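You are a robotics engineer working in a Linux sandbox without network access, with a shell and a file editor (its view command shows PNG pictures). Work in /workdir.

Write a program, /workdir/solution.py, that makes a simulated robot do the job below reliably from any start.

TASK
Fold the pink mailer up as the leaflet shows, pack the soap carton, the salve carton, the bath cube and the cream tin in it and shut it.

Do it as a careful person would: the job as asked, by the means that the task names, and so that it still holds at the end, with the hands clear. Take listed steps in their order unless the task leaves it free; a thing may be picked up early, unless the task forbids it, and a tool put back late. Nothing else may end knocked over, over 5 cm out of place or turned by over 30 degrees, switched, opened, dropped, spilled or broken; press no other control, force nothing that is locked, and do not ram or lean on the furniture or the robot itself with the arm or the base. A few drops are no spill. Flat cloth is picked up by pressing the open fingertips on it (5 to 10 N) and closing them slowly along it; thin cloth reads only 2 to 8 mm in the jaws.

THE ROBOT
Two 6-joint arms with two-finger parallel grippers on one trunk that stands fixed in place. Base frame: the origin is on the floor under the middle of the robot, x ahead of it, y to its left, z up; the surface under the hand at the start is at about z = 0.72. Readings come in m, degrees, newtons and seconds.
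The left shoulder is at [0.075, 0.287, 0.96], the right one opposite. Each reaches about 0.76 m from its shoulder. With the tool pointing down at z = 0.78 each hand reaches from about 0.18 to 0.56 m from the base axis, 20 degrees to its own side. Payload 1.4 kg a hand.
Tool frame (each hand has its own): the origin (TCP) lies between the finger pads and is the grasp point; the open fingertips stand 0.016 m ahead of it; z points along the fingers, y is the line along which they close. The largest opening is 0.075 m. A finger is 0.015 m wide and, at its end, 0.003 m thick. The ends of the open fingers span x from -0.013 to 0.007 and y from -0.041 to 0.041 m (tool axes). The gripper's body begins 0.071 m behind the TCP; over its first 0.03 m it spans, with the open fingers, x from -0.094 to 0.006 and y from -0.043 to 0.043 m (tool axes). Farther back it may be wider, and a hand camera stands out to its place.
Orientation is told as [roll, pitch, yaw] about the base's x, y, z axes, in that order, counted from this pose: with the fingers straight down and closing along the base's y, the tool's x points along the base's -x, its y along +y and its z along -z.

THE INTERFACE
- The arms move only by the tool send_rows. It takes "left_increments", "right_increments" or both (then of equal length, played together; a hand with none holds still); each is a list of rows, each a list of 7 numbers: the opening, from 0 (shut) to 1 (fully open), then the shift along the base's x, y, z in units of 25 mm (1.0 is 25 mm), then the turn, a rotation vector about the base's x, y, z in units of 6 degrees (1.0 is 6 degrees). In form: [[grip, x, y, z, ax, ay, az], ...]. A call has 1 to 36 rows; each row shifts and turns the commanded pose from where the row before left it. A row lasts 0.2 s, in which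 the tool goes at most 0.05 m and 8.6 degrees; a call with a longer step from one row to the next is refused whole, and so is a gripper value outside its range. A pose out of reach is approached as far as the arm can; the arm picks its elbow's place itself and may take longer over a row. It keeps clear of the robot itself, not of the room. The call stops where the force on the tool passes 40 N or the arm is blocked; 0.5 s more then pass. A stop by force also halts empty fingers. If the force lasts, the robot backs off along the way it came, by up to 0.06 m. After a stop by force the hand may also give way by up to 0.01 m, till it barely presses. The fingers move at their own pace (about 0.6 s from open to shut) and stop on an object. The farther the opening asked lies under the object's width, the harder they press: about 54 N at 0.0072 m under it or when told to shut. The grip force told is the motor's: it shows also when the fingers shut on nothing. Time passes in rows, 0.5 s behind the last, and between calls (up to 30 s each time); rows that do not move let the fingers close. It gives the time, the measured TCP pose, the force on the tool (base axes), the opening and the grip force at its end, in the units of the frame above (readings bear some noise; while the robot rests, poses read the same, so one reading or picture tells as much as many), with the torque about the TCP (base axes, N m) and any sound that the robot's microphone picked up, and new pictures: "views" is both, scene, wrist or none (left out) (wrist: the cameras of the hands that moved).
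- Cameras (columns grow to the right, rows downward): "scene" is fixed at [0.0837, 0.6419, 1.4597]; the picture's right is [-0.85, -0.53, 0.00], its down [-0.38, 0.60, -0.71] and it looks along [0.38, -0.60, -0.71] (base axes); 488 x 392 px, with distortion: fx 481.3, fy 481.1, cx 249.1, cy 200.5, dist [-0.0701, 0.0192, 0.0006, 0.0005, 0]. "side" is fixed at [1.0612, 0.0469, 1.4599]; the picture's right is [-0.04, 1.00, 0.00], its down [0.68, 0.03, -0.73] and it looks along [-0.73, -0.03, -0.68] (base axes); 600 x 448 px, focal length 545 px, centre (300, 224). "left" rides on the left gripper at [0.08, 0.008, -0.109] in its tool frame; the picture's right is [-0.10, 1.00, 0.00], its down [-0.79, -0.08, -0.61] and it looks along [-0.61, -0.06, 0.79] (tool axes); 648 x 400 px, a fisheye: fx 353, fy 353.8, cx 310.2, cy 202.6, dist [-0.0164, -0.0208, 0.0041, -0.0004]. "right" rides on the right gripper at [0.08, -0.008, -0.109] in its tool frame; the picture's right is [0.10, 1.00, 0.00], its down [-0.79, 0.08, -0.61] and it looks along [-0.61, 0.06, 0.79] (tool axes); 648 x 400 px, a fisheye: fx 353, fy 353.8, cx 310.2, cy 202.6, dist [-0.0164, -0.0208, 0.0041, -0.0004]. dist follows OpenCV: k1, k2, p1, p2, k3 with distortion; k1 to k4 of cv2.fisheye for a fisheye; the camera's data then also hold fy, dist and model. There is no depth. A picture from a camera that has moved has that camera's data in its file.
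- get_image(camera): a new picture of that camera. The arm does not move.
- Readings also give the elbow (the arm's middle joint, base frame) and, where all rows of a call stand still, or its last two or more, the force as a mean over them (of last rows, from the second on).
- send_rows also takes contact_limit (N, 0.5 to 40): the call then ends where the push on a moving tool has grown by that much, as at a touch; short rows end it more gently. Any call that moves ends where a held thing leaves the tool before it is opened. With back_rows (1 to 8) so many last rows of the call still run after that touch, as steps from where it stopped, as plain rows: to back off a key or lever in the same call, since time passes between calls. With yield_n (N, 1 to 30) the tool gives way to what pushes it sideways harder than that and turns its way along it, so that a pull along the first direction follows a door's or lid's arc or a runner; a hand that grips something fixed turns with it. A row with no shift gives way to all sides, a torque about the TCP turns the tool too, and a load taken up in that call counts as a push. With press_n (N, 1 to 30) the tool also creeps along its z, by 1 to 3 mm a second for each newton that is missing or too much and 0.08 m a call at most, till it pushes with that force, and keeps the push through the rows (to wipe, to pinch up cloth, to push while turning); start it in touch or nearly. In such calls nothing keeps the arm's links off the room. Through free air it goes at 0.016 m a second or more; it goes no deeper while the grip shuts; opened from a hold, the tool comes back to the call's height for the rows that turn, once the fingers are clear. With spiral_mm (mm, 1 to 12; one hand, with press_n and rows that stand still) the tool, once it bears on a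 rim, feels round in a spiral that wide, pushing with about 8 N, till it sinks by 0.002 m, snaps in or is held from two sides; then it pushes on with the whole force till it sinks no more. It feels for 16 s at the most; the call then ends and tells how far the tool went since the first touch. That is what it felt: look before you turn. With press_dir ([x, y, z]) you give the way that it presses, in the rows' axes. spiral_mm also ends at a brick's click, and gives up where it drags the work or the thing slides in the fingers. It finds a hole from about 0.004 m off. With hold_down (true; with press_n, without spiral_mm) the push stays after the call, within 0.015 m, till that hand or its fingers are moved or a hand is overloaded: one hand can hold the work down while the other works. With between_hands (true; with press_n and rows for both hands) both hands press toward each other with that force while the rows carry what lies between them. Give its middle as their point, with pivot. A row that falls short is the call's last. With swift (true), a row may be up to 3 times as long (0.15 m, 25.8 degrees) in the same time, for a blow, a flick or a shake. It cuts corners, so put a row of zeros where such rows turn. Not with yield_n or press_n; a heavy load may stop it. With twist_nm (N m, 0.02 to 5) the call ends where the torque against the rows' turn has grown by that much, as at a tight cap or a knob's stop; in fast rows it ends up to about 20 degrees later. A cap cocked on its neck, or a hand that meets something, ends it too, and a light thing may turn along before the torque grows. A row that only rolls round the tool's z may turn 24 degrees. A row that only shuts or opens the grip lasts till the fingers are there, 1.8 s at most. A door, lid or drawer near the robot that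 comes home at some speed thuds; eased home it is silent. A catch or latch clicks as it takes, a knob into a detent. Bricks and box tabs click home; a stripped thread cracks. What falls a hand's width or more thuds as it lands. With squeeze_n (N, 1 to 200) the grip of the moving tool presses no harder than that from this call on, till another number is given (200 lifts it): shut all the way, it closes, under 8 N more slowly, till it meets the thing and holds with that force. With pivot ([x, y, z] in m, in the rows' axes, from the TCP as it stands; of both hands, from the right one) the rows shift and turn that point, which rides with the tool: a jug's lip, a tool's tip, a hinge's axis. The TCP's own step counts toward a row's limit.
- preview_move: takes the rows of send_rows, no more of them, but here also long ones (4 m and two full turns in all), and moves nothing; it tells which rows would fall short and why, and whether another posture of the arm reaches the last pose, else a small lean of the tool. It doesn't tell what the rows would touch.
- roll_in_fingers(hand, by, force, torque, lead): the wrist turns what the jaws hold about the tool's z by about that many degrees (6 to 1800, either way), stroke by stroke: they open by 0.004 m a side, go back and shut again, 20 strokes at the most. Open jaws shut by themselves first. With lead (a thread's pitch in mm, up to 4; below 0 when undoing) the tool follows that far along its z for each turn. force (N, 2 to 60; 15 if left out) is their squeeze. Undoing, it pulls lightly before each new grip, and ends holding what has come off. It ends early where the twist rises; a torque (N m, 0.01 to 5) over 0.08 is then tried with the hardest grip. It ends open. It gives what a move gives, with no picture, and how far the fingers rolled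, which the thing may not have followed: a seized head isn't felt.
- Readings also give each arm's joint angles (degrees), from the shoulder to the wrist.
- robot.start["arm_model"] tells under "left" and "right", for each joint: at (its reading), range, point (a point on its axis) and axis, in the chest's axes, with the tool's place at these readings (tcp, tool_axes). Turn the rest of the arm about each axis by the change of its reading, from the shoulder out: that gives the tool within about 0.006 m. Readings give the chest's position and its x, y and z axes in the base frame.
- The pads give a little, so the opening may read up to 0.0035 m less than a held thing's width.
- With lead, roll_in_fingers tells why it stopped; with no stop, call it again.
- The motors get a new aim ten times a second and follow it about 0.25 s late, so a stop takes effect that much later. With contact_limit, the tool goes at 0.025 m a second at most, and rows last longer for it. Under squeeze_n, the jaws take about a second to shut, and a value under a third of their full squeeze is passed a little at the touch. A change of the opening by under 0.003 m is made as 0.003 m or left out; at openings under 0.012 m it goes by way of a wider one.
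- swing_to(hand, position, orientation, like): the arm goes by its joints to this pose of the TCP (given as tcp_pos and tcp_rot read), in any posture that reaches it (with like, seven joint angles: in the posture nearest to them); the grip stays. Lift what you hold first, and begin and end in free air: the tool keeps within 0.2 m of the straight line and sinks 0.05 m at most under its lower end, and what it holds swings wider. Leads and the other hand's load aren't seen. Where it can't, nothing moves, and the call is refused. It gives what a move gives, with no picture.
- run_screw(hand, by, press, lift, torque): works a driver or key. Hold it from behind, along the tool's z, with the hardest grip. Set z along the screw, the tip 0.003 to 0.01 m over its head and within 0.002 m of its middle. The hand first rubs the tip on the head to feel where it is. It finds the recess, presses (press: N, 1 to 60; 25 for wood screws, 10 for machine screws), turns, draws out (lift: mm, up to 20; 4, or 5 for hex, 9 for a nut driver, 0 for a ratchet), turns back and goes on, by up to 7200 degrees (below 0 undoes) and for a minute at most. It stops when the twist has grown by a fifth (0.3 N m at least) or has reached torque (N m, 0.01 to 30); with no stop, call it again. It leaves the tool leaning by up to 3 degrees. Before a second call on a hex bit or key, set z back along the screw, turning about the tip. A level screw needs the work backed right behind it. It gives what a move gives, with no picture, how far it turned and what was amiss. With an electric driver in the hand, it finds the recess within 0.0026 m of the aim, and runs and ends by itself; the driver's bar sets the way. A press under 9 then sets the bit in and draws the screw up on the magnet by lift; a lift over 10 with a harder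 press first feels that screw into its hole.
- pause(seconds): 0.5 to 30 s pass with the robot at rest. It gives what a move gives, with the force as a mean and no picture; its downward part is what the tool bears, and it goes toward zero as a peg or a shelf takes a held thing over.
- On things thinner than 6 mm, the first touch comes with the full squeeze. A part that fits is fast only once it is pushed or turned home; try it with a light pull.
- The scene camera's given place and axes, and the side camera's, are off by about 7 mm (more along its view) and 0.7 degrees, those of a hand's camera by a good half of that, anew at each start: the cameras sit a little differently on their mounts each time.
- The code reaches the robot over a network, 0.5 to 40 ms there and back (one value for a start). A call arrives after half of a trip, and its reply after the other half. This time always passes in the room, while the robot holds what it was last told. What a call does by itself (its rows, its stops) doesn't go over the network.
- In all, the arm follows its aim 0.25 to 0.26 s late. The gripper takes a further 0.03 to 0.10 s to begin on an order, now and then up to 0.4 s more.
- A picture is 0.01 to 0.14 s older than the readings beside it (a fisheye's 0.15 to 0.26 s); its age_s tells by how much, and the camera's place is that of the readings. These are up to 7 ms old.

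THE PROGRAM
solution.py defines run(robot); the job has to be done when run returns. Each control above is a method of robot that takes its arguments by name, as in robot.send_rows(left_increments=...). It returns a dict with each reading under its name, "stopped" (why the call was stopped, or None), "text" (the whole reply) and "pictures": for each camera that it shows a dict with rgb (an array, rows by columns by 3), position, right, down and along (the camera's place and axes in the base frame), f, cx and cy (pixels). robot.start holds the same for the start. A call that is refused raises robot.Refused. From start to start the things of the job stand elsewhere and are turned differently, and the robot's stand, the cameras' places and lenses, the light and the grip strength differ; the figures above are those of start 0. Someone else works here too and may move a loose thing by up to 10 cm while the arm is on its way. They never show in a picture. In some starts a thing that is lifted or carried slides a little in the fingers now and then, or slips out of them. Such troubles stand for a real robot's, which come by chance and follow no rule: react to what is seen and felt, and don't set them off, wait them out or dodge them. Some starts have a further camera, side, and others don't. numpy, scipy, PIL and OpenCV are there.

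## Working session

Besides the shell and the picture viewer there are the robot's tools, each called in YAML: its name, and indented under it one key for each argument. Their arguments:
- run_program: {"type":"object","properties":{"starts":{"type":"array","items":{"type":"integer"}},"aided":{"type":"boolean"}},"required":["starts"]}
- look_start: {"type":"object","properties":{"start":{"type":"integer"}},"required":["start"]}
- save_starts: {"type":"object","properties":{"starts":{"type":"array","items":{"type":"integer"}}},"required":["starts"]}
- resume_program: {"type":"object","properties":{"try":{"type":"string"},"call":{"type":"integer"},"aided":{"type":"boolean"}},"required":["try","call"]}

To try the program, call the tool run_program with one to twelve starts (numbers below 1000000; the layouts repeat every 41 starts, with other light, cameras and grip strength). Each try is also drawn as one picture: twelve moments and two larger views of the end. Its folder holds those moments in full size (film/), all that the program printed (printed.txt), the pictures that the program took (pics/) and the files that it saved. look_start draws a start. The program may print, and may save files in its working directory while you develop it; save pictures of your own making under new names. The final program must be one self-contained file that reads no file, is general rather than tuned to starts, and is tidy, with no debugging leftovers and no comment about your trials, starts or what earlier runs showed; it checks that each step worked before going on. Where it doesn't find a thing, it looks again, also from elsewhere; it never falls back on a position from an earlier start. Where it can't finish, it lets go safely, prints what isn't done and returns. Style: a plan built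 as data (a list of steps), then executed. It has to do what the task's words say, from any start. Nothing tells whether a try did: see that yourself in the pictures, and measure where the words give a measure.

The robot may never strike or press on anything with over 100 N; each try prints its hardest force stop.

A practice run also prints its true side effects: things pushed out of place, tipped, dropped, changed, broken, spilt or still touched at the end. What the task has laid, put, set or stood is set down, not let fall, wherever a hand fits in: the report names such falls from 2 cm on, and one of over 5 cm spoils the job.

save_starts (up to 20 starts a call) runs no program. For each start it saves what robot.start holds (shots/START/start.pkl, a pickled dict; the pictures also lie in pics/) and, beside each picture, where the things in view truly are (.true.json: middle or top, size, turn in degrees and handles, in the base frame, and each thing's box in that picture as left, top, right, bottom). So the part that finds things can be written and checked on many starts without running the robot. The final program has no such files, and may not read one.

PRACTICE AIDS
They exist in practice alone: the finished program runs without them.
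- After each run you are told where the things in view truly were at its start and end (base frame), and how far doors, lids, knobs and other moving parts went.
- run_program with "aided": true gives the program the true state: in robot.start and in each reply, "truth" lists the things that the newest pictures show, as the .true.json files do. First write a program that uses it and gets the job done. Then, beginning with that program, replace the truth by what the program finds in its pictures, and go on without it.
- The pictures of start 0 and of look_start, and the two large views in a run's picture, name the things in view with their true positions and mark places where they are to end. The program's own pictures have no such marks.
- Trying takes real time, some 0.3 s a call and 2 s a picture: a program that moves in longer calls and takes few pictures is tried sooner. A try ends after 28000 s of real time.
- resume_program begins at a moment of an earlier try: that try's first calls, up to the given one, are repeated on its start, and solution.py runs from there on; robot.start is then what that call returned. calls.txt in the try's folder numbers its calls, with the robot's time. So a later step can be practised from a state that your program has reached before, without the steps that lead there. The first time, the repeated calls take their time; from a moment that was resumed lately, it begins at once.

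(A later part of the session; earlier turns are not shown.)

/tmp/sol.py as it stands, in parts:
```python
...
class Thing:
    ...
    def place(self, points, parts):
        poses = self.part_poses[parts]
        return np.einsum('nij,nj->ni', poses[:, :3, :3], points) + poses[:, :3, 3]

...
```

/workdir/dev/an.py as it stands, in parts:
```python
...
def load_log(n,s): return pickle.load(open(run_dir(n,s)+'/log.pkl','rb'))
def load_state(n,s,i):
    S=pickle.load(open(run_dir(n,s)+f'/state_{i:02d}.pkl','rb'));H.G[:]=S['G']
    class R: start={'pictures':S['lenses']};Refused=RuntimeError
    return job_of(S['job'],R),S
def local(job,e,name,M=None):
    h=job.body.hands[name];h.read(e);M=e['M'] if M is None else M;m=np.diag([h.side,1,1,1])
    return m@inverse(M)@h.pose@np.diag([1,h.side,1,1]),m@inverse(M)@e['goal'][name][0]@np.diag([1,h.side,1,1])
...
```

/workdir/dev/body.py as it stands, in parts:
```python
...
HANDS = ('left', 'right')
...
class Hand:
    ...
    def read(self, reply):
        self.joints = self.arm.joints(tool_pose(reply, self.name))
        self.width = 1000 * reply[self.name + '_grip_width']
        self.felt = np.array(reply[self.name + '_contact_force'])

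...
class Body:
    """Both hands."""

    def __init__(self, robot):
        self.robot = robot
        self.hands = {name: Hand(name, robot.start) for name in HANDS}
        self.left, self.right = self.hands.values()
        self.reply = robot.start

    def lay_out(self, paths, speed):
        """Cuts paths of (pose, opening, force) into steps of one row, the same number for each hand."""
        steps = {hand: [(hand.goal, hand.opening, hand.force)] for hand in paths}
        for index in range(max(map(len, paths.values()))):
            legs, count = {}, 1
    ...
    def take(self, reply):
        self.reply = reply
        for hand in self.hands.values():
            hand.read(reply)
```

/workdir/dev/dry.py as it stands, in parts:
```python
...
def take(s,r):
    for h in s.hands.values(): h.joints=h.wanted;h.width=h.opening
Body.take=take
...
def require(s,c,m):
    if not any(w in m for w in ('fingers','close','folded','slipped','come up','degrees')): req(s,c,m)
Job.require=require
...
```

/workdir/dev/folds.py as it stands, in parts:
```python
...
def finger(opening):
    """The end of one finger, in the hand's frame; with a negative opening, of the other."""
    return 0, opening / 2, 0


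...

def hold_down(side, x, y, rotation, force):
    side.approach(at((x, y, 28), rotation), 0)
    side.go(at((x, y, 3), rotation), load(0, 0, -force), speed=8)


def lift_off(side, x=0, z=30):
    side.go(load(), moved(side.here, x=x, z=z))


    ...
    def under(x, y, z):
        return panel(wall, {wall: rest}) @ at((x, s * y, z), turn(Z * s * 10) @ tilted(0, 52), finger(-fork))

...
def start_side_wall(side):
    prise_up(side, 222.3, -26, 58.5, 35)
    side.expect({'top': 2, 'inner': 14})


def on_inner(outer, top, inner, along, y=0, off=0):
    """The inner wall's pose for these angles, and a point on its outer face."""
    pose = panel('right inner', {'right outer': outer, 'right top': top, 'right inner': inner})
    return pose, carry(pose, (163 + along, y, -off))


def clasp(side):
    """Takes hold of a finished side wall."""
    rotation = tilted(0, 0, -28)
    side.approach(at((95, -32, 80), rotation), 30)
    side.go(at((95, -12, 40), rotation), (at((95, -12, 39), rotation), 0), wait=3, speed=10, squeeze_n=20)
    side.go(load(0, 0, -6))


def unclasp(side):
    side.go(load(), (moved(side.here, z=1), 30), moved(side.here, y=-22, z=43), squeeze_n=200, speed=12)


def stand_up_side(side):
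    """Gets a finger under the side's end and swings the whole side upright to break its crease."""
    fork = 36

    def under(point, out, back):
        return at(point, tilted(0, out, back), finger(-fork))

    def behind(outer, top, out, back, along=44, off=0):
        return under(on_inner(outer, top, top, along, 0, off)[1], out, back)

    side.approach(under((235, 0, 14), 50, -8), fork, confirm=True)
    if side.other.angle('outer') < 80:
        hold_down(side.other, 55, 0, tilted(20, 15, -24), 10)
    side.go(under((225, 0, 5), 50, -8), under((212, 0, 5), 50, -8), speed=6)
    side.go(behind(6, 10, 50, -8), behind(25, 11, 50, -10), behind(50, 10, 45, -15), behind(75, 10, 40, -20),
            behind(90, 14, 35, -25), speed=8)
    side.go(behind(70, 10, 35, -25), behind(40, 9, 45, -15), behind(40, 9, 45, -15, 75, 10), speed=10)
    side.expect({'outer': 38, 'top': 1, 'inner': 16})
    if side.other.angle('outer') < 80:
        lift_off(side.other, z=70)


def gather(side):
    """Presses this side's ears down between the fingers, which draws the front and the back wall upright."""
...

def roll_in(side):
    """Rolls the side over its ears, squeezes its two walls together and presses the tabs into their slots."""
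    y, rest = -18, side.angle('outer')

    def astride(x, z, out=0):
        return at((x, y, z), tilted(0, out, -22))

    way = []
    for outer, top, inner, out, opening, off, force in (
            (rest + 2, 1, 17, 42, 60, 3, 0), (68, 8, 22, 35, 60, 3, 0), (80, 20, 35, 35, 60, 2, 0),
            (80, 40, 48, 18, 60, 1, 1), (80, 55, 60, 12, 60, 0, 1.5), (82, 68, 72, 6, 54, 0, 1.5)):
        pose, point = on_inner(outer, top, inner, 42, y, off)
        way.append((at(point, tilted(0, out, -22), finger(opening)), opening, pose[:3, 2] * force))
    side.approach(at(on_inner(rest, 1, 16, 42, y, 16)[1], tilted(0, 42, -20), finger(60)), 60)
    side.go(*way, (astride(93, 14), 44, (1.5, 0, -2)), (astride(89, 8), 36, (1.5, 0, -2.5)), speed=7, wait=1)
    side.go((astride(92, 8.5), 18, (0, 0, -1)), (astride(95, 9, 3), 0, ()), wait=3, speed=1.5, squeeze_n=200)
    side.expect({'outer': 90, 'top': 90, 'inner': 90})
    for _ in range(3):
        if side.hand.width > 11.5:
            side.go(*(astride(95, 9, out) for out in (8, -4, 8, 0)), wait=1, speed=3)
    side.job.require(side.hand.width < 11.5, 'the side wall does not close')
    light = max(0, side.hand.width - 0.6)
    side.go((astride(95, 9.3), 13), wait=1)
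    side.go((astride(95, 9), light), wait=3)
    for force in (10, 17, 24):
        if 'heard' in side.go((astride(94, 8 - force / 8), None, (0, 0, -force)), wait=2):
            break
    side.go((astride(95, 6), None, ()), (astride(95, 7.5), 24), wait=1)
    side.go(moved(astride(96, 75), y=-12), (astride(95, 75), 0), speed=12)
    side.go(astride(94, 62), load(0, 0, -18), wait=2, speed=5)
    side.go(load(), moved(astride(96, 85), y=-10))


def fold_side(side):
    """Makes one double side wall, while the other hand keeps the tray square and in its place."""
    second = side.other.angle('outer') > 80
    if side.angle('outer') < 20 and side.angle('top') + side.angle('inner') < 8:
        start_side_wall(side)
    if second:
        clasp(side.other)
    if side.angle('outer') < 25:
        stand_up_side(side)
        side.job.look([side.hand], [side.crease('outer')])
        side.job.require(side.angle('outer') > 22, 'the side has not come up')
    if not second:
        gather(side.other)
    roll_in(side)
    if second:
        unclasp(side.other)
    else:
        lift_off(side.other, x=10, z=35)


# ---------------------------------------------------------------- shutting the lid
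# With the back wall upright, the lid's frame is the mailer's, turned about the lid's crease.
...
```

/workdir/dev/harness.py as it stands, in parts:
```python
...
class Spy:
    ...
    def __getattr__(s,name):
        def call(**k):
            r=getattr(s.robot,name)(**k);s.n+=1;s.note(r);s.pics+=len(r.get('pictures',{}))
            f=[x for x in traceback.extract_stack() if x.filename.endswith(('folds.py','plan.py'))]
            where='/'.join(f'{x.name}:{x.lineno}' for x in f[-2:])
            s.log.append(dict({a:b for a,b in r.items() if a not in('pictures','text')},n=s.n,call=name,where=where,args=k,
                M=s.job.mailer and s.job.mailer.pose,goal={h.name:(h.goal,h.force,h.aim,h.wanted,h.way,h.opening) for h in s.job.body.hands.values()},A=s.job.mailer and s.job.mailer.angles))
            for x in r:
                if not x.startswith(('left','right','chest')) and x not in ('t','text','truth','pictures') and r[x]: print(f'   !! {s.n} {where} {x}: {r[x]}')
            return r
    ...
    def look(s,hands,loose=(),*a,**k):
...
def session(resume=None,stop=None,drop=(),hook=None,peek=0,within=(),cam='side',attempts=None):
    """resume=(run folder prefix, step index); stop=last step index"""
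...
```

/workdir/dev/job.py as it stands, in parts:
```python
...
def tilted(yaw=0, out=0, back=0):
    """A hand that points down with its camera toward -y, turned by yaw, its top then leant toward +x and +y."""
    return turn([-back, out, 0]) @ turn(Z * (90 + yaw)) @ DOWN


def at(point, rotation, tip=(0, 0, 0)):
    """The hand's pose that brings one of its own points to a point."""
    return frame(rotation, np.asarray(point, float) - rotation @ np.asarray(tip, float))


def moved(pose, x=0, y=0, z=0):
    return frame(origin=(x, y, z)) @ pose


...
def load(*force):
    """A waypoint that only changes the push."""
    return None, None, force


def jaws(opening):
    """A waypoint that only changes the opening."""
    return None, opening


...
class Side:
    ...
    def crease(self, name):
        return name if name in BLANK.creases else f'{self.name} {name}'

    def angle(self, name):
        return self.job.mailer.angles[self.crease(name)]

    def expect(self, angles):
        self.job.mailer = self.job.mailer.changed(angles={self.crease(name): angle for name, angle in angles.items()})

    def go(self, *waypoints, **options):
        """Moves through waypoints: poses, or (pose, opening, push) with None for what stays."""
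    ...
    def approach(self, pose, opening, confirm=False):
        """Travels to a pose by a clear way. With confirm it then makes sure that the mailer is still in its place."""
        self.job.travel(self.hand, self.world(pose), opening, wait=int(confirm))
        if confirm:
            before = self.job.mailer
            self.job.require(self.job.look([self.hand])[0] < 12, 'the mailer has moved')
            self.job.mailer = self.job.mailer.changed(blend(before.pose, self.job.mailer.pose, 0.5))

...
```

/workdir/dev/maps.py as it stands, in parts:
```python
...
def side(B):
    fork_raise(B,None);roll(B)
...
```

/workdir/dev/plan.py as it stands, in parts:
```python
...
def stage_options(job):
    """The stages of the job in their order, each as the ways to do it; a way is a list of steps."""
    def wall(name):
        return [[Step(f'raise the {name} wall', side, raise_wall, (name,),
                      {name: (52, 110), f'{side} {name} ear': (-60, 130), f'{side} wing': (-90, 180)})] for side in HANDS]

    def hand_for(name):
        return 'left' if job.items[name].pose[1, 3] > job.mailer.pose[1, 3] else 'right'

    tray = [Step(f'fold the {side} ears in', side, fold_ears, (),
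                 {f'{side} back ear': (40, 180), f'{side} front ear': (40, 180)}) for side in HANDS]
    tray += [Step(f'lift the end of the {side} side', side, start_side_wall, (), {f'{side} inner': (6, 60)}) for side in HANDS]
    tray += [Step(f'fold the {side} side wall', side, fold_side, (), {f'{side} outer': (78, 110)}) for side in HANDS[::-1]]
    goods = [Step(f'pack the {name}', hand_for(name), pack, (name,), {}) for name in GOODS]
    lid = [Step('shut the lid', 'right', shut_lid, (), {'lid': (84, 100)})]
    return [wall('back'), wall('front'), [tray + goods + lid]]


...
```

View /tmp/m.png

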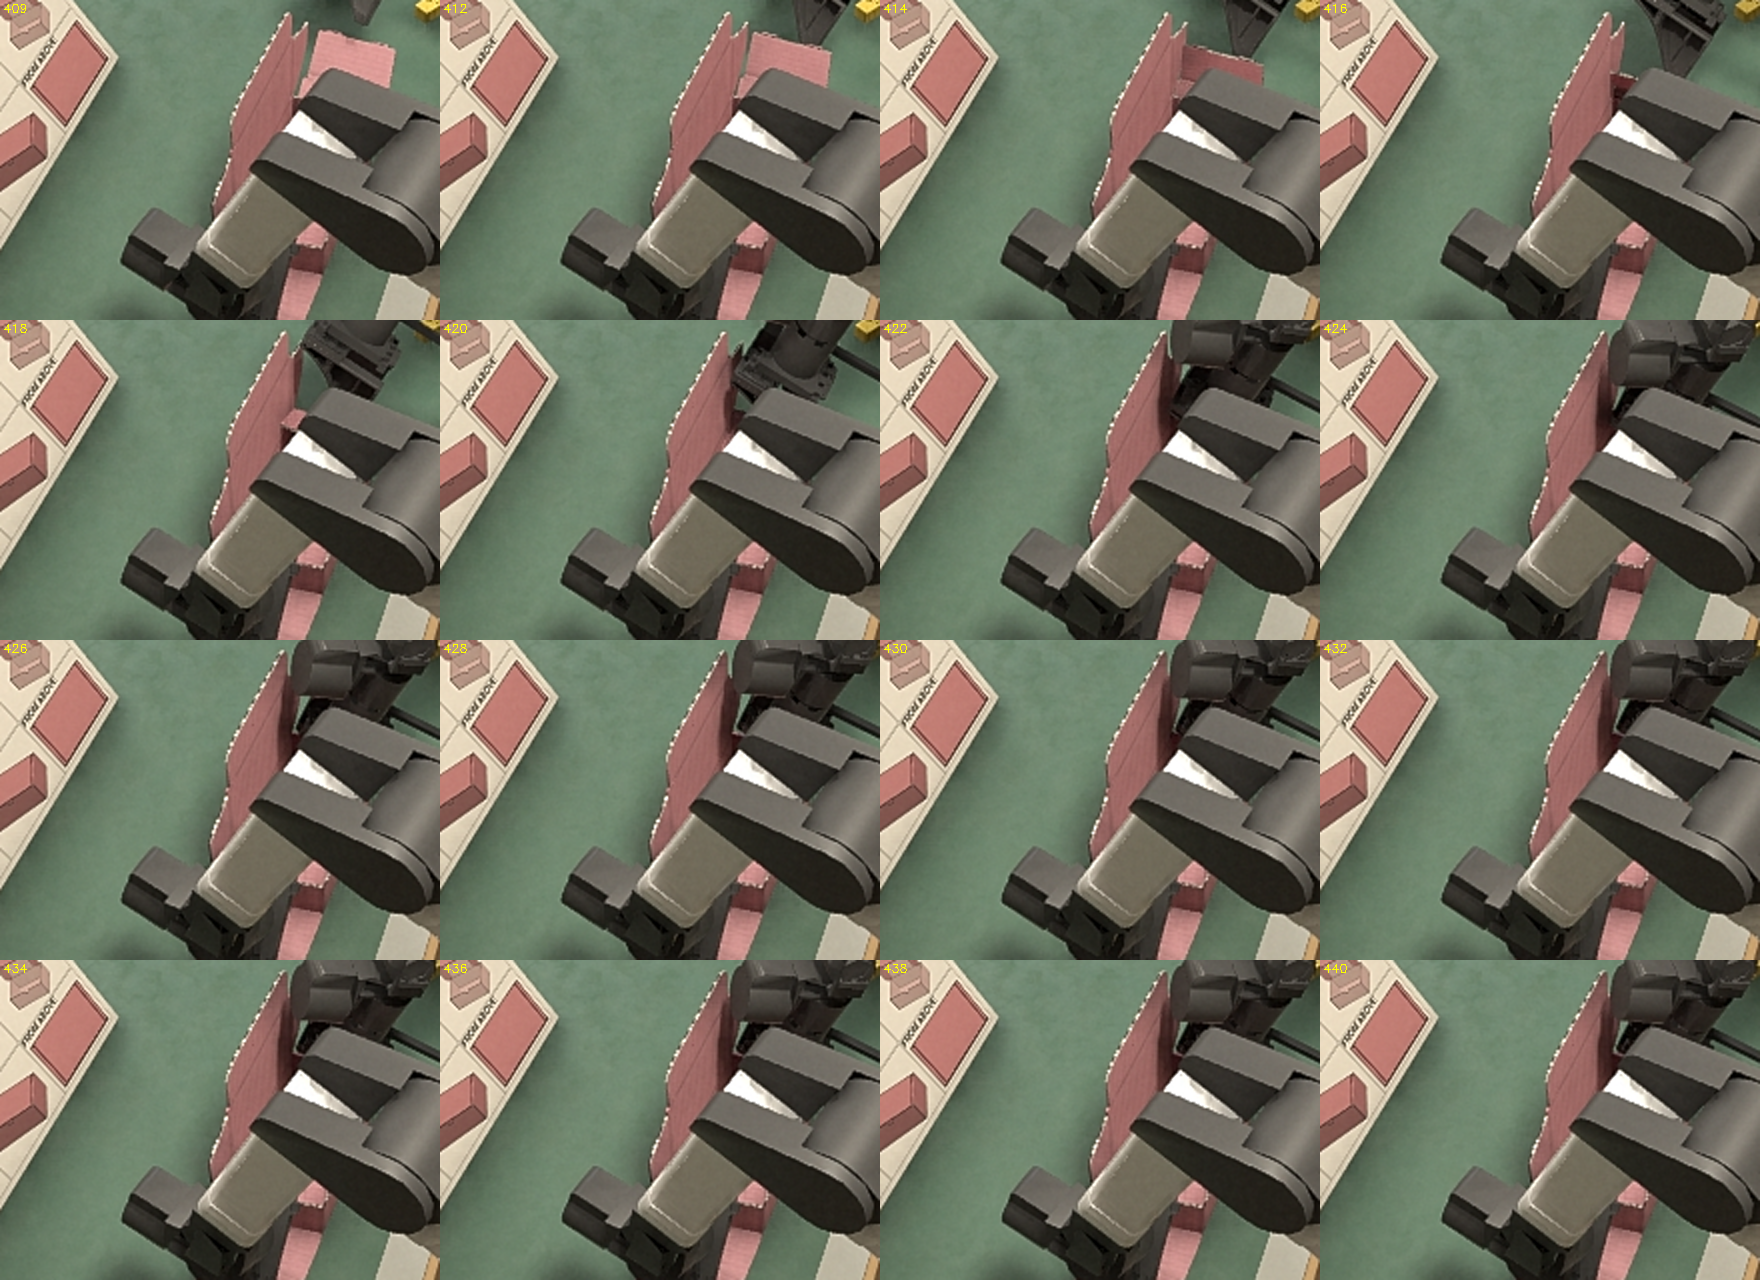

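```bash
cd /workdir/dev; cat > /tmp/t.py <<'E'
from an import *
for s,a in ((3,337),(5,297),(12,316),(9,283),(13,333)):
    print('==',s);job,S=load_state(88,s,6);n=0
    for e in load_log(88,s):
        if e['n']>a and e['call']=='send_rows' and ('roll_in' in e['where'] or 'gather' in e['where']):
            o=f"{e['n']} {e['where'].split('/')[-1]}"
            for name in HANDS:
                if name+'_increments' in e['args']:
                    p,g=local(job,e,name);o+=f" {name[0]} {p[:3,3]} off {(p-g)[:3,3]} w {e[name+'_grip_width']*1000:.1f} N {e[name+'_grasp_force']:.0f} F {e[name+'_contact_force']}"
            if 'gather:172' not in o and 'roll_in:190' not in o: print(o);n+=1
            if n>5: break
E
python3 - < /tmp/t.py; ls ../runs/088_start5/film | head -20; grep -n -A12 "^\[6\]" ../runs/088_start5/out.txt | cut -c1-220
```

```text
== 3
351 gather:171 l [72.2  0.5 77.7] off [ 1.6  0.5 -2.7] w 74.5 N 0 F [-0.7, 0.8, 0.7]
356 gather:173 l [73.4  1.8 47.7] off [ 4.7  1.8 -3.7] w 21.3 N 0 F [-3.6, 3.1, 14.5]
358 roll_in:191 r [105.9 -29.4   2.4] off [ 16.9 -11.4  -5.6] w 36.1 N 0 F [-2.3, -2.2, 4.1]
359 roll_in:192 r [ 97.3 -24.9   6.5] off [ 2.3 -6.9 -2.5] w 0.0 N 38 F [0.5, 1.4, -2.0]
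360 roll_in:199 r [ 98.2 -24.5   7.1] off [ 3.2 -6.5 -2.2] w 12.9 N 0 F [-1.9, -2.4, 1.5]
361 roll_in:200 r [ 97.2 -23.4   6.6] off [ 2.2 -5.4 -2.4] w 0.0 N 39 F [-3.2, -2.7, 1.2]
== 5
311 gather:171 l [71.2  1.1 77.2] off [ 0.5  1.1 -3.2] w 73.6 N 0 F [-0.5, 0.0, 1.0]
316 gather:173 l [71.5 -1.9 46.3] off [ 2.9 -1.9 -5.1] w 21.5 N 0 F [-1.6, 2.6, 15.8]
318 roll_in:191 r [104.1 -27.6   2.6] off [15.1 -9.6 -5.4] w 35.6 N 0 F [-2.3, -3.8, 5.4]
319 roll_in:192 r [ 95.6 -20.8   6.6] off [ 0.6 -2.8 -2.4] w 0.0 N 42 F [-0.1, 0.8, -1.3]
320 roll_in:199 r [ 95.9 -21.1   6.4] off [ 0.9 -3.1 -2.9] w 12.9 N 0 F [-3.1, -3.1, 0.9]
321 roll_in:200 r [ 95.4 -20.1   5.5] off [ 0.4 -2.1 -3.5] w 0.0 N 44 F [-2.8, -1.9, 1.8]
== 12
330 gather:171 l [73.6 -0.6 76.6] off [ 2.9 -0.6 -3.7] w 74.3 N 0 F [0.2, -0.1, 0.7]
335 gather:173 l [74.3 -2.6 44.5] off [ 5.6 -2.6 -6.8] w 21.6 N 0 F [-0.2, 1.9, 13.9]
337 roll_in:191 r [ 97.  -22.4   5.5] off [ 8.  -4.4 -2.5] w 36.5 N 0 F [-2.5, -1.1, 5.9]
338 roll_in:192 r [ 96.6 -20.4   6.4] off [ 1.6 -2.4 -2.6] w 8.5 N 53 F [3.2, 4.5, -0.1]
339 roll_in:199 r [ 94.  -21.    6.9] off [-1.  -3.  -2.4] w 12.7 N 1 F [-1.6, -2.4, 0.8]
340 roll_in:200 r [ 95.6 -20.9   6.6] off [ 0.6 -2.9 -2.4] w 9.0 N 18 F [-3.2, -2.4, 1.8]
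== 9
297 gather:171 l [72.6  0.1 78.5] off [ 1.9  0.1 -1.9] w 74.5 N 0 F [-0.3, 0.6, 0.9]
302 gather:173 l [74.1 -1.5 46.8] off [ 5.4 -1.5 -4.5] w 22.0 N 0 F [-1.1, 2.4, 15.7]
304 roll_in:191 r [ 95.7 -22.5   4.6] off [ 6.7 -4.5 -3.4] w 36.5 N 0 F [-1.0, -2.1, 3.7]
305 roll_in:192 r [ 96.1 -21.9   5.5] off [ 1.1 -3.9 -3.5] w 8.7 N 36 F [2.6, 4.8, -1.6]
306 roll_in:199 r [ 93.5 -21.7   7.9] off [-1.5 -3.7 -1.4] w 12.9 N 1 F [-1.3, -1.8, 0.7]
307 roll_in:200 r [ 95.5 -21.4   7.7] off [ 0.5 -3.4 -1.3] w 8.7 N 24 F [-0.5, -0.6, 1.1]
== 13
347 gather:171 l [71.1 -2.7 79.4] off [ 0.4 -2.7 -0.9] w 73.8 N 0 F [0.1, 0.1, 1.6]
352 gather:173 l [72.2 -8.7 51.7] off [ 3.5 -8.7  0.3] w 22.6 N 1 F [-1.5, 3.0, 17.0]
354 roll_in:191 r [ 84.3 -12.8  14.6] off [-4.7  5.2  6.6] w 36.2 N 1 F [-0.7, -1.2, 5.4]
355 roll_in:192 r [ 96.5 -11.6  14.1] off [1.5 6.4 5.1] w 8.3 N 55 F [2.3, 4.5, -1.8]
356 roll_in:199 r [ 94.6 -12.8  13.7] off [-0.4  5.2  4.4] w 9.9 N 40 F [-2.7, -3.2, 1.4]
357 roll_in:200 r [ 95.5 -12.5  13.2] off [0.5 5.5 4.2] w 8.6 N 33 F [-1.0, -1.6, 2.8]
00_0s.png
01_70s.png
02_165s.png
03_280s.png
04_408s.png
05_490s.png
06_539s.png
07_624s.png
08_731s.png
09_800s.png
10_814s.png
11_853s.png
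48:[6] call 297 t 598 real 968: fold the right side wall (right)
49-  301 look r at [424. -36. -94.] moved [ 0.8  0.6 -0.1] ERR [-0.4  0.6 -0.6]
50-  310 look r at [424. -38. -94.] moved [ 0.4 -1.4 -0. ] ERR [-1.4 -1.2 -0.6] Router 42(41) | RFear 89~73
51-  314 look l at [424. -35. -94.] moved [ 0.5  2.4 -0.1] ERR [-0.9  1.2 -0.7]
52-  335 look lr at [ 433.   38. -100.] moved [ 9.3 74.8 -6.1] ERR [-0.8  1.8  0.2] Router 40(46) | RFear 82~73 back 79~78
53-fold the right side wall: the right outer is at 40 degrees
54-  341 look lr at [ 434.   36. -100.] moved [ 0.7 -2.   0. ] ERR [-0.1 -0.2  0.2] Router 42(41)
55-  345 look l at [ 433.   37. -100.] moved [-0.6  0.3 -0.2] ERR [-0.7  0.1  0. ]
56-  366 look lr at [428.  34. -99.] moved [-5.7 -2.4  1.1] ERR [-1.1 -0.5  0.2] Router 51(52) | front 81~83 Rtop 32~90 Rinner 72~90
57-fold the right side wall: the right outer is at 51 degrees
58-  370 look lr at [429.  34. -99.] moved [0.6 0.3 0.1] ERR [-0.5 -0.2  0.2] Router 51(52)
59-  374 look l at [428.  34. -99.] moved [-0.7 -0.3 -0.3] ERR [-1.3 -0.5 -0. ]
60-  395 look lr at [432.  27. -99.] moved [ 3.8 -6.8  0.3] ERR [-1.1  0.9  0.5] Router 14(15)
```

```bash
cd /workdir/dev; python3 - <<'E'
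import re
s=open('folds.py').read()
a=s.index('def roll_in(side):');b=s.index('def fold_side(side):')
s=s[:a]+'''def astride(x, z, out=0):
    """The hand's pose across a side wall."""
    return at((x, -18, z), tilted(0, out, -22))


def roll_in(side):
    """Rolls the side over its ears and squeezes its two walls together."""
    rest, bent = side.angle('outer'), side.angle('top') + side.angle('inner')

    def on_wall(outer, top, inner, out, opening, off, force):
        pose, point = on_inner(outer, top, inner, 46, -18, off)
        return at(point, tilted(0, out, -22), finger(opening)), opening, pose[:3, 2] * force

    if bent < 45:
        way = [(rest, 1, 16, 42, 60, 16, 0), (rest + 2, 1, 17, 42, 60, 3, 0), (68, 3, 18, 35, 60, 3, 0.3),
               (86, 8, 26, 35, 60, 2, 1.2), (88, 14, 45, 28, 60, 1, 2), (88, 20, 68, 16, 60, 0, 2)]
    else:
        way = [(rest, 30, bent - 30, 96 - rest, 68, 14, 0), (rest, 30, 72, 96 - rest, 54, 2, 0),
               (70, 30, 72, 26, 50, 1, 0), (90, 30, 72, 7, 50, 1, 0)]
    way = [on_wall(*point) for point in (*way, (88, 30, 90, 8, 58, 0, 1.8))]
    side.approach(*way[0][:2])
    side.expect({'outer': 50, 'top': 30, 'inner': 72})
    side.go(*way[1:], (astride(93, 16), 44, (1.5, 0, -2)), (astride(89, 10), 36, (1.5, 0, -2)), speed=7, wait=1)
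    side.go((astride(92, 10), 18, (0, 0, -1)), (astride(95, 10.5, 3), 0, ()), wait=3, speed=1.5, squeeze_n=200)
    for _ in range(3):
        if side.hand.width > 11.5:
            side.go(*(astride(95, 10, out) for out in (8, -4, 8, 0)), wait=1, speed=3)
    side.job.require(6 < side.hand.width < 11.5, 'the side wall does not close')


def press_tabs(side, clicks):
    """Strokes the inner wall down till both its tabs have clicked into their slots, and presses the wall home."""
    for squeeze, force in ((9, 15), (13, 21), (18, 27), (7, 13), (13, 21)):
        if side.job.body.clicks < clicks + 2:
            side.go((astride(95, 10), 14, ()), wait=3, squeeze_n=200)
            side.go(astride(95, 24), speed=7)
            side.go(jaws(0), wait=4, squeeze_n=squeeze)
            side.go((astride(94, 21), None, (0, 0, -force / 2)), (astride(93, 17), None, (0, 0, -force)), speed=1.5, wait=2)
    side.job.require(side.job.body.clicks > clicks, 'the tabs do not click')
    side.expect({'outer': 90, 'top': 90, 'inner': 90})
    side.go((astride(95, 12), None, ()), (astride(95, 13), 24), wait=1, squeeze_n=200)
    side.go(moved(astride(96, 75), y=-12), (astride(95, 75), 0), speed=12)
    side.go(astride(94, 62), load(0, 0, -18), wait=2, speed=5)
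    side.go(load(), moved(astride(96, 85), y=-10))


'''+s[b:]
s=s.replace('''    roll_in(side)
    if second:''','''    clicks = side.job.body.clicks
    roll_in(side)
    press_tabs(side, clicks)
    if second:''')
open('folds.py','w').write(s)
s=open('body.py').read()
s=s.replace('''    """Both hands."""

''','''    """Both hands."""

    clicks = 0

''')
s=s.replace('''        self.reply = reply
        for hand in self.hands.values():''','''        self.reply = reply
        self.clicks += str(reply.get('heard')).count('click')
        for hand in self.hands.values():''')
open('body.py','w').write(s)
s=open('plan.py').read()
s=s.replace("""fold_side, (), {f'{side} outer': (78, 110)}) for side in HANDS[::-1]]""","""fold_side, (),
                  {f'{side} outer': (78, 110), f'{side} inner': (60, 130)}) for side in HANDS[::-1]]""")
open('plan.py','w').write(s)
s=open('dry.py').read()
s=s.replace("    for h in s.hands.values(): h.joints=h.wanted;h.width=h.opening","    s.clicks+=1\n    for h in s.hands.values(): h.joints=h.wanted;h.width=h.opening").replace("'come up',","'come up','click',")
open('dry.py','w').write(s)
E
cat > ../solution.py <<'E'
import sys; sys.path.insert(0,'/workdir/dev')
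from harness import *
run=session(resume=('088_start3',6),stop=7,peek=36,within=('roll_in','press_tabs','clasp'),attempts=1)
E
python3 dry.py 3
```

```text
3 [449. 122. -95.] 300.0 [382.  74. -64.]l [ 382.  105. -115.]l [424. -20. -92.]l 0 D Aso 1 D 2 Asa Acr D 3 4 5 6 7 8 9 10 11 12 | t 781 n 272 p 178 cpu 41
```

resume_program:
  try: "088_start3"
  call: 337
  aided: true

```text
start 3: the program ran to its end; ended at 738 s after 34 calls; force stops 0; side effects: none; picture: runs/090_start3/film.png
truly, at the start (base frame, m): pink mailer middle [0.449, 0.122, 0.721], turned -95.0 degrees; soap carton middle [0.391, 0.396, 0.73], turned -108.0 degrees; pink mailer inside top [0.453, 0.121, 0.723], turned -95.0 degrees; salve carton middle [0.347, -0.232, 0.73], turned -91.0 degrees; bath cube middle [0.456, 0.406, 0.731], turned -93.0 degrees; cream tin middle [0.476, -0.248, 0.729], turned -112.0 degrees; pink mailer right front ear middle [0.356, 0.011, 0.721], turned to -0.0 degrees (shut 90.0, open 0.0); pink mailer right inner wall middle [0.431, -0.069, 0.721], turned to 0.0 degrees (shut 90.0, open 0.0); pink mailer right wall top middle [0.434, -0.037, 0.721], turned to 0.0 degrees (shut 90.0, open 0.0); pink mailer right outer wall middle [0.437, -0.005, 0.721], turned to -0.0 degrees (shut 90.0, open 0.0); pink mailer right back ear middle [0.519, -0.004, 0.721], turned to 0.0 degrees (shut 90.0, open 0.0); pink mailer front wall middle [0.367, 0.13, 0.721], turned to 0.0 degrees (shut 90.0, open 0.0); pink mailer back wall middle [0.532, 0.114, 0.721], turned to -0.0 degrees (shut 90.0, open 0.0); pink mailer right lid wing middle [0.603, -0.002, 0.721], turned to 0.0 degrees (shut 90.0, open 0.0); pink mailer left front ear middle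 [0.379, 0.248, 0.721], turned to -0.0 degrees (shut 90.0, open 0.0); pink mailer lid middle [0.613, 0.106, 0.721], turned to -0.0 degrees (shut 90.0, open 0.0)
truly, at the end (base frame, m): pink mailer middle [0.428, 0.084, 0.721], turned -98.0 degrees; soap carton middle [0.353, 0.423, 0.73], turned -108.0 degrees; pink mailer inside top [0.432, 0.084, 0.723], turned -98.0 degrees; salve carton middle [0.352, -0.366, 0.73], turned -121.0 degrees; bath cube middle [0.456, 0.406, 0.731], turned -93.0 degrees; cream tin middle [0.512, -0.354, 0.729], turned -110.0 degrees; pink mailer left lid wing middle [0.525, 0.18, 0.829], turned to 0.1 degrees (shut 90.0, open 0.0); pink mailer tuck flap middle [0.528, 0.07, 0.904], turned to -0.0 degrees (shut 90.0, open 0.0); pink mailer left back ear middle [0.48, 0.176, 0.754], turned to 82.1 degrees (shut 90.0, open 0.0); pink mailer lid middle [0.509, 0.073, 0.829], turned to -0.8 degrees (shut 90.0, open 0.0); pink mailer left front ear middle [0.408, 0.187, 0.752], turned to 82.3 degrees (shut 90.0, open 0.0); pink mailer left outer wall middle [0.447, 0.211, 0.722], turned to 0.1 degrees (shut 90.0, open 0.0); pink mailer right inner wall middle [0.405, -0.075, 0.789], turned to 15.9 degrees (shut 90.0, open 0.0); pink mailer left wall top middle [0.452, 0.243, 0.722], turned to -0.5 degrees (shut 90.0, open 0.0); pink mailer left inner wall middle [0.456, 0.273, 0.728], turned to 13.3 degrees (shut 90.0, open 0.0); pink mailer right lid wing middle [0.493, -0.035, 0.829], turned to -1.2 degrees (shut 90.0, open 0.0)
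truly, parts that move: pink mailer right front ear turns from 90 (shut) to 0 (open) degrees: -0 at the start, -0 to 88.8 on the way, 84.6 at the end; pink mailer right inner wall turns from 90 (shut) to 0 (open) degrees: 0 at the start, 0 to 26.1 on the way, 15.9 at the end; pink mailer right wall top turns from 90 (shut) to 0 (open) degrees: 0 at the start, -0.4 to 7.9 on the way, 1.4 at the end; pink mailer right outer wall turns from 90 (shut) to 0 (open) degrees: -0 at the start, -0 to 87.8 on the way, 41.3 at the end; pink mailer right back ear turns from 90 (shut) to 0 (open) degrees: 0 at the start, 0 to 89.1 on the way, 79.9 at the end; pink mailer front wall turns from 90 (shut) to 0 (open) degrees: 0 at the start, 0 to 90.9 on the way, 81.1 at the end; pink mailer back wall turns from 90 (shut) to 0 (open) degrees: -0 at the start, -0 to 92.6 on the way, 76.1 at the end; pink mailer right lid wing turns from 90 (shut) to 0 (open) degrees: 0 at the start, -1.2 to 0 on the way, -1.2 at the end
fold the right side wall: the side wall does not close
STOPPED could not fold the right side wall
end [6] call 371 t 738 real 149 cpu 7 pics 15
```

```bash
cd /workdir; cat runs/090_start3/out.txt | cut -c1-200; ls runs/090_start3/film; ls runs/090_start3/pics/*.png
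```

```text
[6] call 337 t 665 real 0: fold the right side wall (right)
  341 look r at [424.  -4. -91.] moved [ 1.  -0.3  0. ] ERR [ 0.4 -0.1  0. ] | RFear 85~90 Rinner 14~13 RBear 80~88 front 76~77 back 69~69 LFear 82~86 Linner 13~13 LBear 79~88
  350 look r at [424.  -5. -91.] moved [ 0.4 -1.1 -0. ] ERR [-0.7 -1.1 -0. ] Router 42(41)
  354 look l at [425.  -3. -91.] moved [1.6 1.4 0.1] ERR [0.9 0.3 0.1]
    358 roll_in:199 36/36 r [104.7 -29.1   3.4] w 35.6 BOX [-54.  -0.  -7.] RFear 89 Rinner 22 Rtop 5 Router 76 RBear 89 front 91 back 93 LFear 123 Linner 13 LBear 143
    360 roll_in:200 9/9 r [ 96.7 -24.1   8.1] w 0.0 N 39
fold the right side wall: the side wall does not close
  371 look lr at [432.  89. -98.] moved [ 7.1 92.6 -6.9] ERR [1.  1.2 0.1] Router 40(41) Rinner -11(16) | front 81~83 back 76~77
STOPPED could not fold the right side wall
end [6] call 371 t 738 real 149 cpu 7 pics 15
00_665s.png
01_670s.png
02_670s.png
03_691s.png
04_691s.png
05_697s.png
06_697s.png
07_738s.png
08_738s.png
09_738s.png
10_738s.png
11_738s.png
runs/090_start3/pics/383_side.png
runs/090_start3/pics/385_right.png
runs/090_start3/pics/386_scene.png
runs/090_start3/pics/387_side.png
runs/090_start3/pics/394_right.png
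runs/090_start3/pics/395_scene.png
runs/090_start3/pics/396_side.png
runs/090_start3/pics/398_left.png
runs/090_start3/pics/399_scene.png
runs/090_start3/pics/400_side.png
runs/090_start3/pics/405_side.png
runs/090_start3/pics/407_side.png
runs/090_start3/pics/415_left.png
runs/090_start3/pics/416_right.png
runs/090_start3/pics/417_scene.png
runs/090_start3/pics/418_side.png
```

```bash
cd /workdir/dev; python3 - <<'E'
s=open('folds.py').read()
a=s.index('def roll_in(side):');b=s.index('def press_tabs(side')
s=s[:a]+'''def on_wall(outer, top, inner, out, opening, off, force):
    """The waypoint with one finger pushing on the inner wall at these angles, and the other outside the mailer."""
    pose, point = on_inner(outer, top, inner, 46, -18, off)
    return at(point, tilted(0, out, -22), finger(opening)), opening, pose[:3, 2] * force


def roll_over(side):
    """Stands the side against its ears and bends its inner wall level over them."""
    rest, bent = side.angle('outer'), side.angle('top') + side.angle('inner')
    if bent < 45:
        way = ((rest, 1, 16, 42, 60, 16, 0), (rest + 2, 1, 17, 42, 60, 3, 0), (68, 3, 18, 35, 60, 3, 0.3),
               (86, 8, 26, 35, 60, 2, 1.5), (88, 14, 45, 28, 60, 1, 2.2), (88, 20, 68, 16, 60, 0, 2.2))
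    else:
        way = ((rest, 30, bent - 30, 96 - rest, 68, 14, 0), (rest, 30, 68, 98 - rest, 56, 2, 0),
               (70, 30, 68, 28, 52, 1, 0), (90, 30, 68, 9, 52, 1, 0))
    side.approach(*on_wall(*way[0])[:2])
    side.go(*(on_wall(*point) for point in way[1:]), speed=6)
    side.expect({'outer': 88, 'top': 20, 'inner': 68})


def roll_down(side):
    """Turns the inner wall down into the tray and squeezes it against the outer one."""
    side.go(on_wall(88, 30, 90, 8, 58, 0, 1.8), (astride(93, 16), 44, (1.5, 0, -2)), (astride(89, 10), 36, (1.5, 0, -2)),
            speed=6, wait=1)
    side.expect({'outer': 50, 'top': 30, 'inner': 72})
    side.go((astride(92, 10), 18, (0, 0, -1)), (astride(95, 10.5, 3), 0, ()), wait=3, speed=1.5, squeeze_n=200)
    for _ in range(3):
        if side.hand.width > 11.5:
            side.go(*(astride(95, 10, out) for out in (8, -4, 8, 0)), wait=1, speed=3)
    side.job.require(6 < side.hand.width < 11.5, 'the side wall does not close')


'''+s[b:]
a=s.index('def fold_side(side):');b=s.index('# ---------------------------------------------------------------- shutting')
s=s[:a]+'''def fold_side(side):
    """Makes one double side wall, while the other hand keeps the tray square and in its place."""
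    job, other, second = side.job, side.other, side.other.angle('outer') > 80
    if side.angle('outer') < 20 and side.angle('top') + side.angle('inner') < 8:
        start_side_wall(side)
    if second:
        clasp(other, confirm=True)
    else:
        hold_down(other, 55, 0, tilted(20, 18, -24), 16, confirm=True)
    if side.angle('outer') < 25:
        stand_up_side(side)
        job.look([side.hand], [side.crease('outer')])
        job.require(side.angle('outer') > 22, 'the side has not come up')
    clicks = job.body.clicks
    roll_over(side)
    if not second:
        lift_off(other, z=70)
        gather(other)
    roll_down(side)
    press_tabs(side, clicks)
    if second:
        unclasp(other)
    else:
        lift_off(other, x=10, z=35)


'''+s[b:]
s=s.replace('''    if side.other.angle('outer') < 80:
        hold_down(side.other, 55, 0, tilted(20, 15, -24), 10)
''','').replace('''    if side.other.angle('outer') < 80:
        lift_off(side.other, z=70)
''','')
s=s.replace("side.approach(under((235, 0, 14), 50, -8), fork, confirm=True)","side.approach(under((235, 0, 14), 50, -8), fork, confirm=True)")
s=s.replace('''def hold_down(side, x, y, rotation, force):
    side.approach(at((x, y, 28), rotation), 0)''','''def hold_down(side, x, y, rotation, force, confirm=False):
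    side.approach(at((x, y, 28), rotation), 0, confirm)''')
s=s.replace('''def clasp(side):''','''def clasp(side, confirm=False):''').replace("side.approach(at((95, -32, 80), rotation), 30)","side.approach(at((95, -32, 80), rotation), 30, confirm)").replace("side.go(load(0, 0, -6))","side.go(load(0, 0, -12))")
open('folds.py','w').write(s)
E
cat > ../solution.py <<'E'
import sys; sys.path.insert(0,'/workdir/dev')
from harness import *
run=session(resume=('088_start3',6),stop=7,peek=36,within=('roll_over','roll_down','press_tabs','gather'),attempts=1)
E
python3 dry.py 3
```

```text
3 [449. 122. -95.] 300.0 [382.  74. -64.]l [ 382.  105. -115.]l [424. -20. -92.]l 0 D Aso 1 D 2 Asa Acr D 3 4 5 6 7 8 9 10 11 12 | t 784 n 272 p 184 cpu 39
```

resume_program:
  try: "088_start3"
  call: 337
  aided: true

```text
start 3: the program ran to its end; ended at 778 s after 81 calls; force stops 0; side effects: parcel right side is still touched; parcel right inner is still touched; picture: runs/091_start3/film.png
truly, at the start (base frame, m): pink mailer middle [0.449, 0.122, 0.721], turned -95.0 degrees; soap carton middle [0.391, 0.396, 0.73], turned -108.0 degrees; pink mailer inside top [0.453, 0.121, 0.723], turned -95.0 degrees; salve carton middle [0.347, -0.232, 0.73], turned -91.0 degrees; bath cube middle [0.456, 0.406, 0.731], turned -93.0 degrees; cream tin middle [0.476, -0.248, 0.729], turned -112.0 degrees; pink mailer right front ear middle [0.356, 0.011, 0.721], turned to -0.0 degrees (shut 90.0, open 0.0); pink mailer right inner wall middle [0.431, -0.069, 0.721], turned to 0.0 degrees (shut 90.0, open 0.0); pink mailer right wall top middle [0.434, -0.037, 0.721], turned to 0.0 degrees (shut 90.0, open 0.0); pink mailer right outer wall middle [0.437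, -0.005, 0.721], turned to -0.0 degrees (shut 90.0, open 0.0); pink mailer right back ear middle [0.519, -0.004, 0.721], turned to 0.0 degrees (shut 90.0, open 0.0); pink mailer front wall middle [0.367, 0.13, 0.721], turned to 0.0 degrees (shut 90.0, open 0.0); pink mailer back wall middle [0.532, 0.114, 0.721], turned to -0.0 degrees (shut 90.0, open 0.0); pink mailer right lid wing middle [0.603, -0.002, 0.721], turned to 0.0 degrees (shut 90.0, open 0.0); pink mailer left front ear middle [0.379, 0.248, 0.721], turned to -0.0 degrees (shut 90.0, open 0.0); pink mailer lid middle [0.613, 0.106, 0.721], turned to -0.0 degrees (shut 90.0, open 0.0)
truly, at the end (base frame, m): pink mailer middle [0.356, -0.199, 0.878], turned 9.0 degrees; soap carton middle [0.353, 0.423, 0.73], turned -108.0 degrees; salve carton middle [0.352, -0.366, 0.73], turned -121.0 degrees; bath cube middle [0.456, 0.406, 0.731], turned -93.0 degrees; cream tin middle [0.512, -0.354, 0.729], turned -110.0 degrees; pink mailer right front ear middle [0.455, -0.219, 0.907], turned to 89.9 degrees (shut 90.0, open 0.0); pink mailer right outer wall middle [0.453, -0.184, 0.907], turned to 90.4 degrees (shut 90.0, open 0.0); pink mailer right inner wall middle [0.447, -0.185, 0.911], turned to 121.2 degrees (shut 90.0, open 0.0); pink mailer right wall top middle [0.45, -0.186, 0.937], turned to 58.3 degrees (shut 90.0, open 0.0); pink mailer front wall middle [0.365, -0.258, 0.904], turned to 81.9 degrees (shut 90.0, open 0.0); pink mailer back wall middle [0.346, -0.143, 0.909], turned to 81.9 degrees (shut 90.0, open 0.0); pink mailer right lid wing middle [0.452, -0.116, 0.99], turned to 0.0 degrees (shut 90.0, open 0.0); pink mailer lid middle [0.345, -0.134, 0.989], turned to -0.4 degrees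 (shut 90.0, open 0.0); pink mailer left front ear middle [0.265, -0.251, 0.907], turned to 82.1 degrees (shut 90.0, open 0.0); pink mailer left back ear middle [0.252, -0.182, 0.91], turned to 79.0 degrees (shut 90.0, open 0.0); pink mailer tuck flap middle [0.344, -0.126, 1.067], turned to -0.0 degrees (shut 90.0, open 0.0)
truly, parts that move: pink mailer right front ear turns from 90 (shut) to 0 (open) degrees: -0 at the start, -0 to 106.2 on the way, 89.9 at the end; pink mailer right inner wall turns from 90 (shut) to 0 (open) degrees: 0 at the start, 0 to 125 on the way, 121.2 at the end; pink mailer right wall top turns from 90 (shut) to 0 (open) degrees: 0 at the start, -0.4 to 58.3 on the way, 58.3 at the end; pink mailer right outer wall turns from 90 (shut) to 0 (open) degrees: -0 at the start, -0 to 94 on the way, 90.4 at the end; pink mailer right back ear turns from 90 (shut) to 0 (open) degrees: 0 at the start, 0 to 101.7 on the way, 89.9 at the end; pink mailer front wall turns from 90 (shut) to 0 (open) degrees: 0 at the start, 0 to 91.7 on the way, 81.9 at the end; pink mailer back wall turns from 90 (shut) to 0 (open) degrees: -0 at the start, -0 to 84.1 on the way, 81.9 at the end; pink mailer right lid wing turns from 90 (shut) to 0 (open) degrees: 0 at the start, 0 to 0 on the way, 0 at the end
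fold the right side wall: the tabs do not click
STOPPED could not fold the right side wall
end [6] call 418 t 777 real 317 cpu 8 pics 41
```

```bash
cd /workdir; cat $(ls -d runs/* | tail -1)/out.txt | cut -c1-200
```

```text
[6] call 337 t 665 real 0: fold the right side wall (right)
  341 look l at [425.  -4. -91.] moved [ 2.5 -0.7  0.1] ERR [ 1.9 -0.5  0.1] | RFear 85~90 Rinner 14~13 RBear 80~88 front 76~76 back 69~70 LFear 82~86 Linner 13~13 LBear 79~88
  346 look r at [425.  -4. -91.] moved [ 0.7 -0.6 -0.1] ERR [ 0.4  0.3 -0. ]
  352 look r at [425.  -5. -91.] moved [ 0.6 -1.   0. ] ERR [ 0.6 -0.4  1. ] Router 41(42)
    354 roll_over:194 28/28 r [ 80.7 -22.7  59.8] w 59.9 RFear 106 Rinner 55 Rtop 30 Router 94 RBear 102 front 76 back 69 LFear 82 Linner 13 LBear 79
  360 look l at [426.  -4. -91.] moved [ 1.3  1.2 -0. ] ERR [1.9 0.8 1. ] | RFear 105~90 Rinner 56~68 Rtop 30~20 Router 94~88 RBear 101~88
    361 gather:168 9/9 l [73.6 -1.5 59.7] w 73.6
    363 gather:169 11/11 l [74.6 -1.3 48.3] w 22.1 RFear 90 Rinner 58 Router 90 RBear 90
    365 roll_down:200 12/12 r [ 92.4 -24.3   5.8] w 35.6 Rinner 125 front 92 LFear 85
    367 roll_down:203 9/9 r [ 97.9 -24.1   6.1] w 8.7 N 35 Rinner 122
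    369 press_tabs:214 4/4 r [ 94.8 -24.2   7.4] w 14.0
    371 press_tabs:215 2/2 r [ 94.3 -22.9  21.1] w 14.0 tilt 2 LFear 90 Louter 2
    373 press_tabs:216 5/5 r [ 96.1 -23.2  21.1] w 9.0 N 17 tilt 3
    375 press_tabs:217 8/8 r [ 97.7 -26.7  10.6] w 8.4 N 35
    377 press_tabs:214 7/7 r [ 96.3 -25.6   8.2] w 13.7 BOX [ 1. -2. -1.] Rinner 119
    379 press_tabs:215 2/2 r [ 95.1 -24.5  21.2] w 13.7 tilt 2 LFear 93 LBear 81
    381 press_tabs:216 5/5 r [ 96.6 -24.7  21. ] w 9.0 N 12 tilt 2 Rinner 121
    383 press_tabs:217 8/8 r [ 98.1 -31.5   3. ] w 9.0 N 11
    385 press_tabs:214 9/9 r [ 98.8 -27.2   4.9] w 12.6
    387 press_tabs:215 2/2 r [ 95.6 -23.8  21.4] w 12.9 tilt 2 back 84
    389 press_tabs:216 5/5 r [ 97.  -23.8  21.6] w 8.7 N 26 tilt 2
    391 press_tabs:217 10/10 r [100.6 -33.2   9. ] w 8.7 N 26
    393 press_tabs:214 10/10 r [ 98.1 -28.    4.6] w 13.4
    395 press_tabs:215 2/2 r [ 95.5 -24.7  18.8] w 13.7 tilt 2
    397 press_tabs:216 5/5 r [ 96.5 -24.4  19.4] w 10.1 N 5 tilt 2
    399 press_tabs:217 8/8 r [ 97.1 -27.6  11.4] w 8.7 N 22
    401 press_tabs:214 7/7 r [ 95.7 -24.5   7.2] w 13.7 Rinner 119
    403 press_tabs:215 2/2 r [ 94.8 -23.3  21.7] w 13.7 tilt 2 LFear 95
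    405 press_tabs:216 5/5 r [ 96.9 -22.9  21.7] w 9.0 N 11 tilt 2
    407 press_tabs:217 8/8 r [ 98.2 -29.3   2.9] w 9.0 N 11
fold the right side wall: the tabs do not click
  418 look lr at [280.  -4. -35.] moved [-145.4    0.6  -34. ] ERR [-77.8 191.6 -44. ] tilt 2 Router 36(90) Rinner 55(121) | RFear 90~90 Rtop 58~30 RBear 90~88 front 82~89 back 82~93
STOPPED could not fold the right side wall
end [6] call 418 t 777 real 317 cpu 8 pics 41
```

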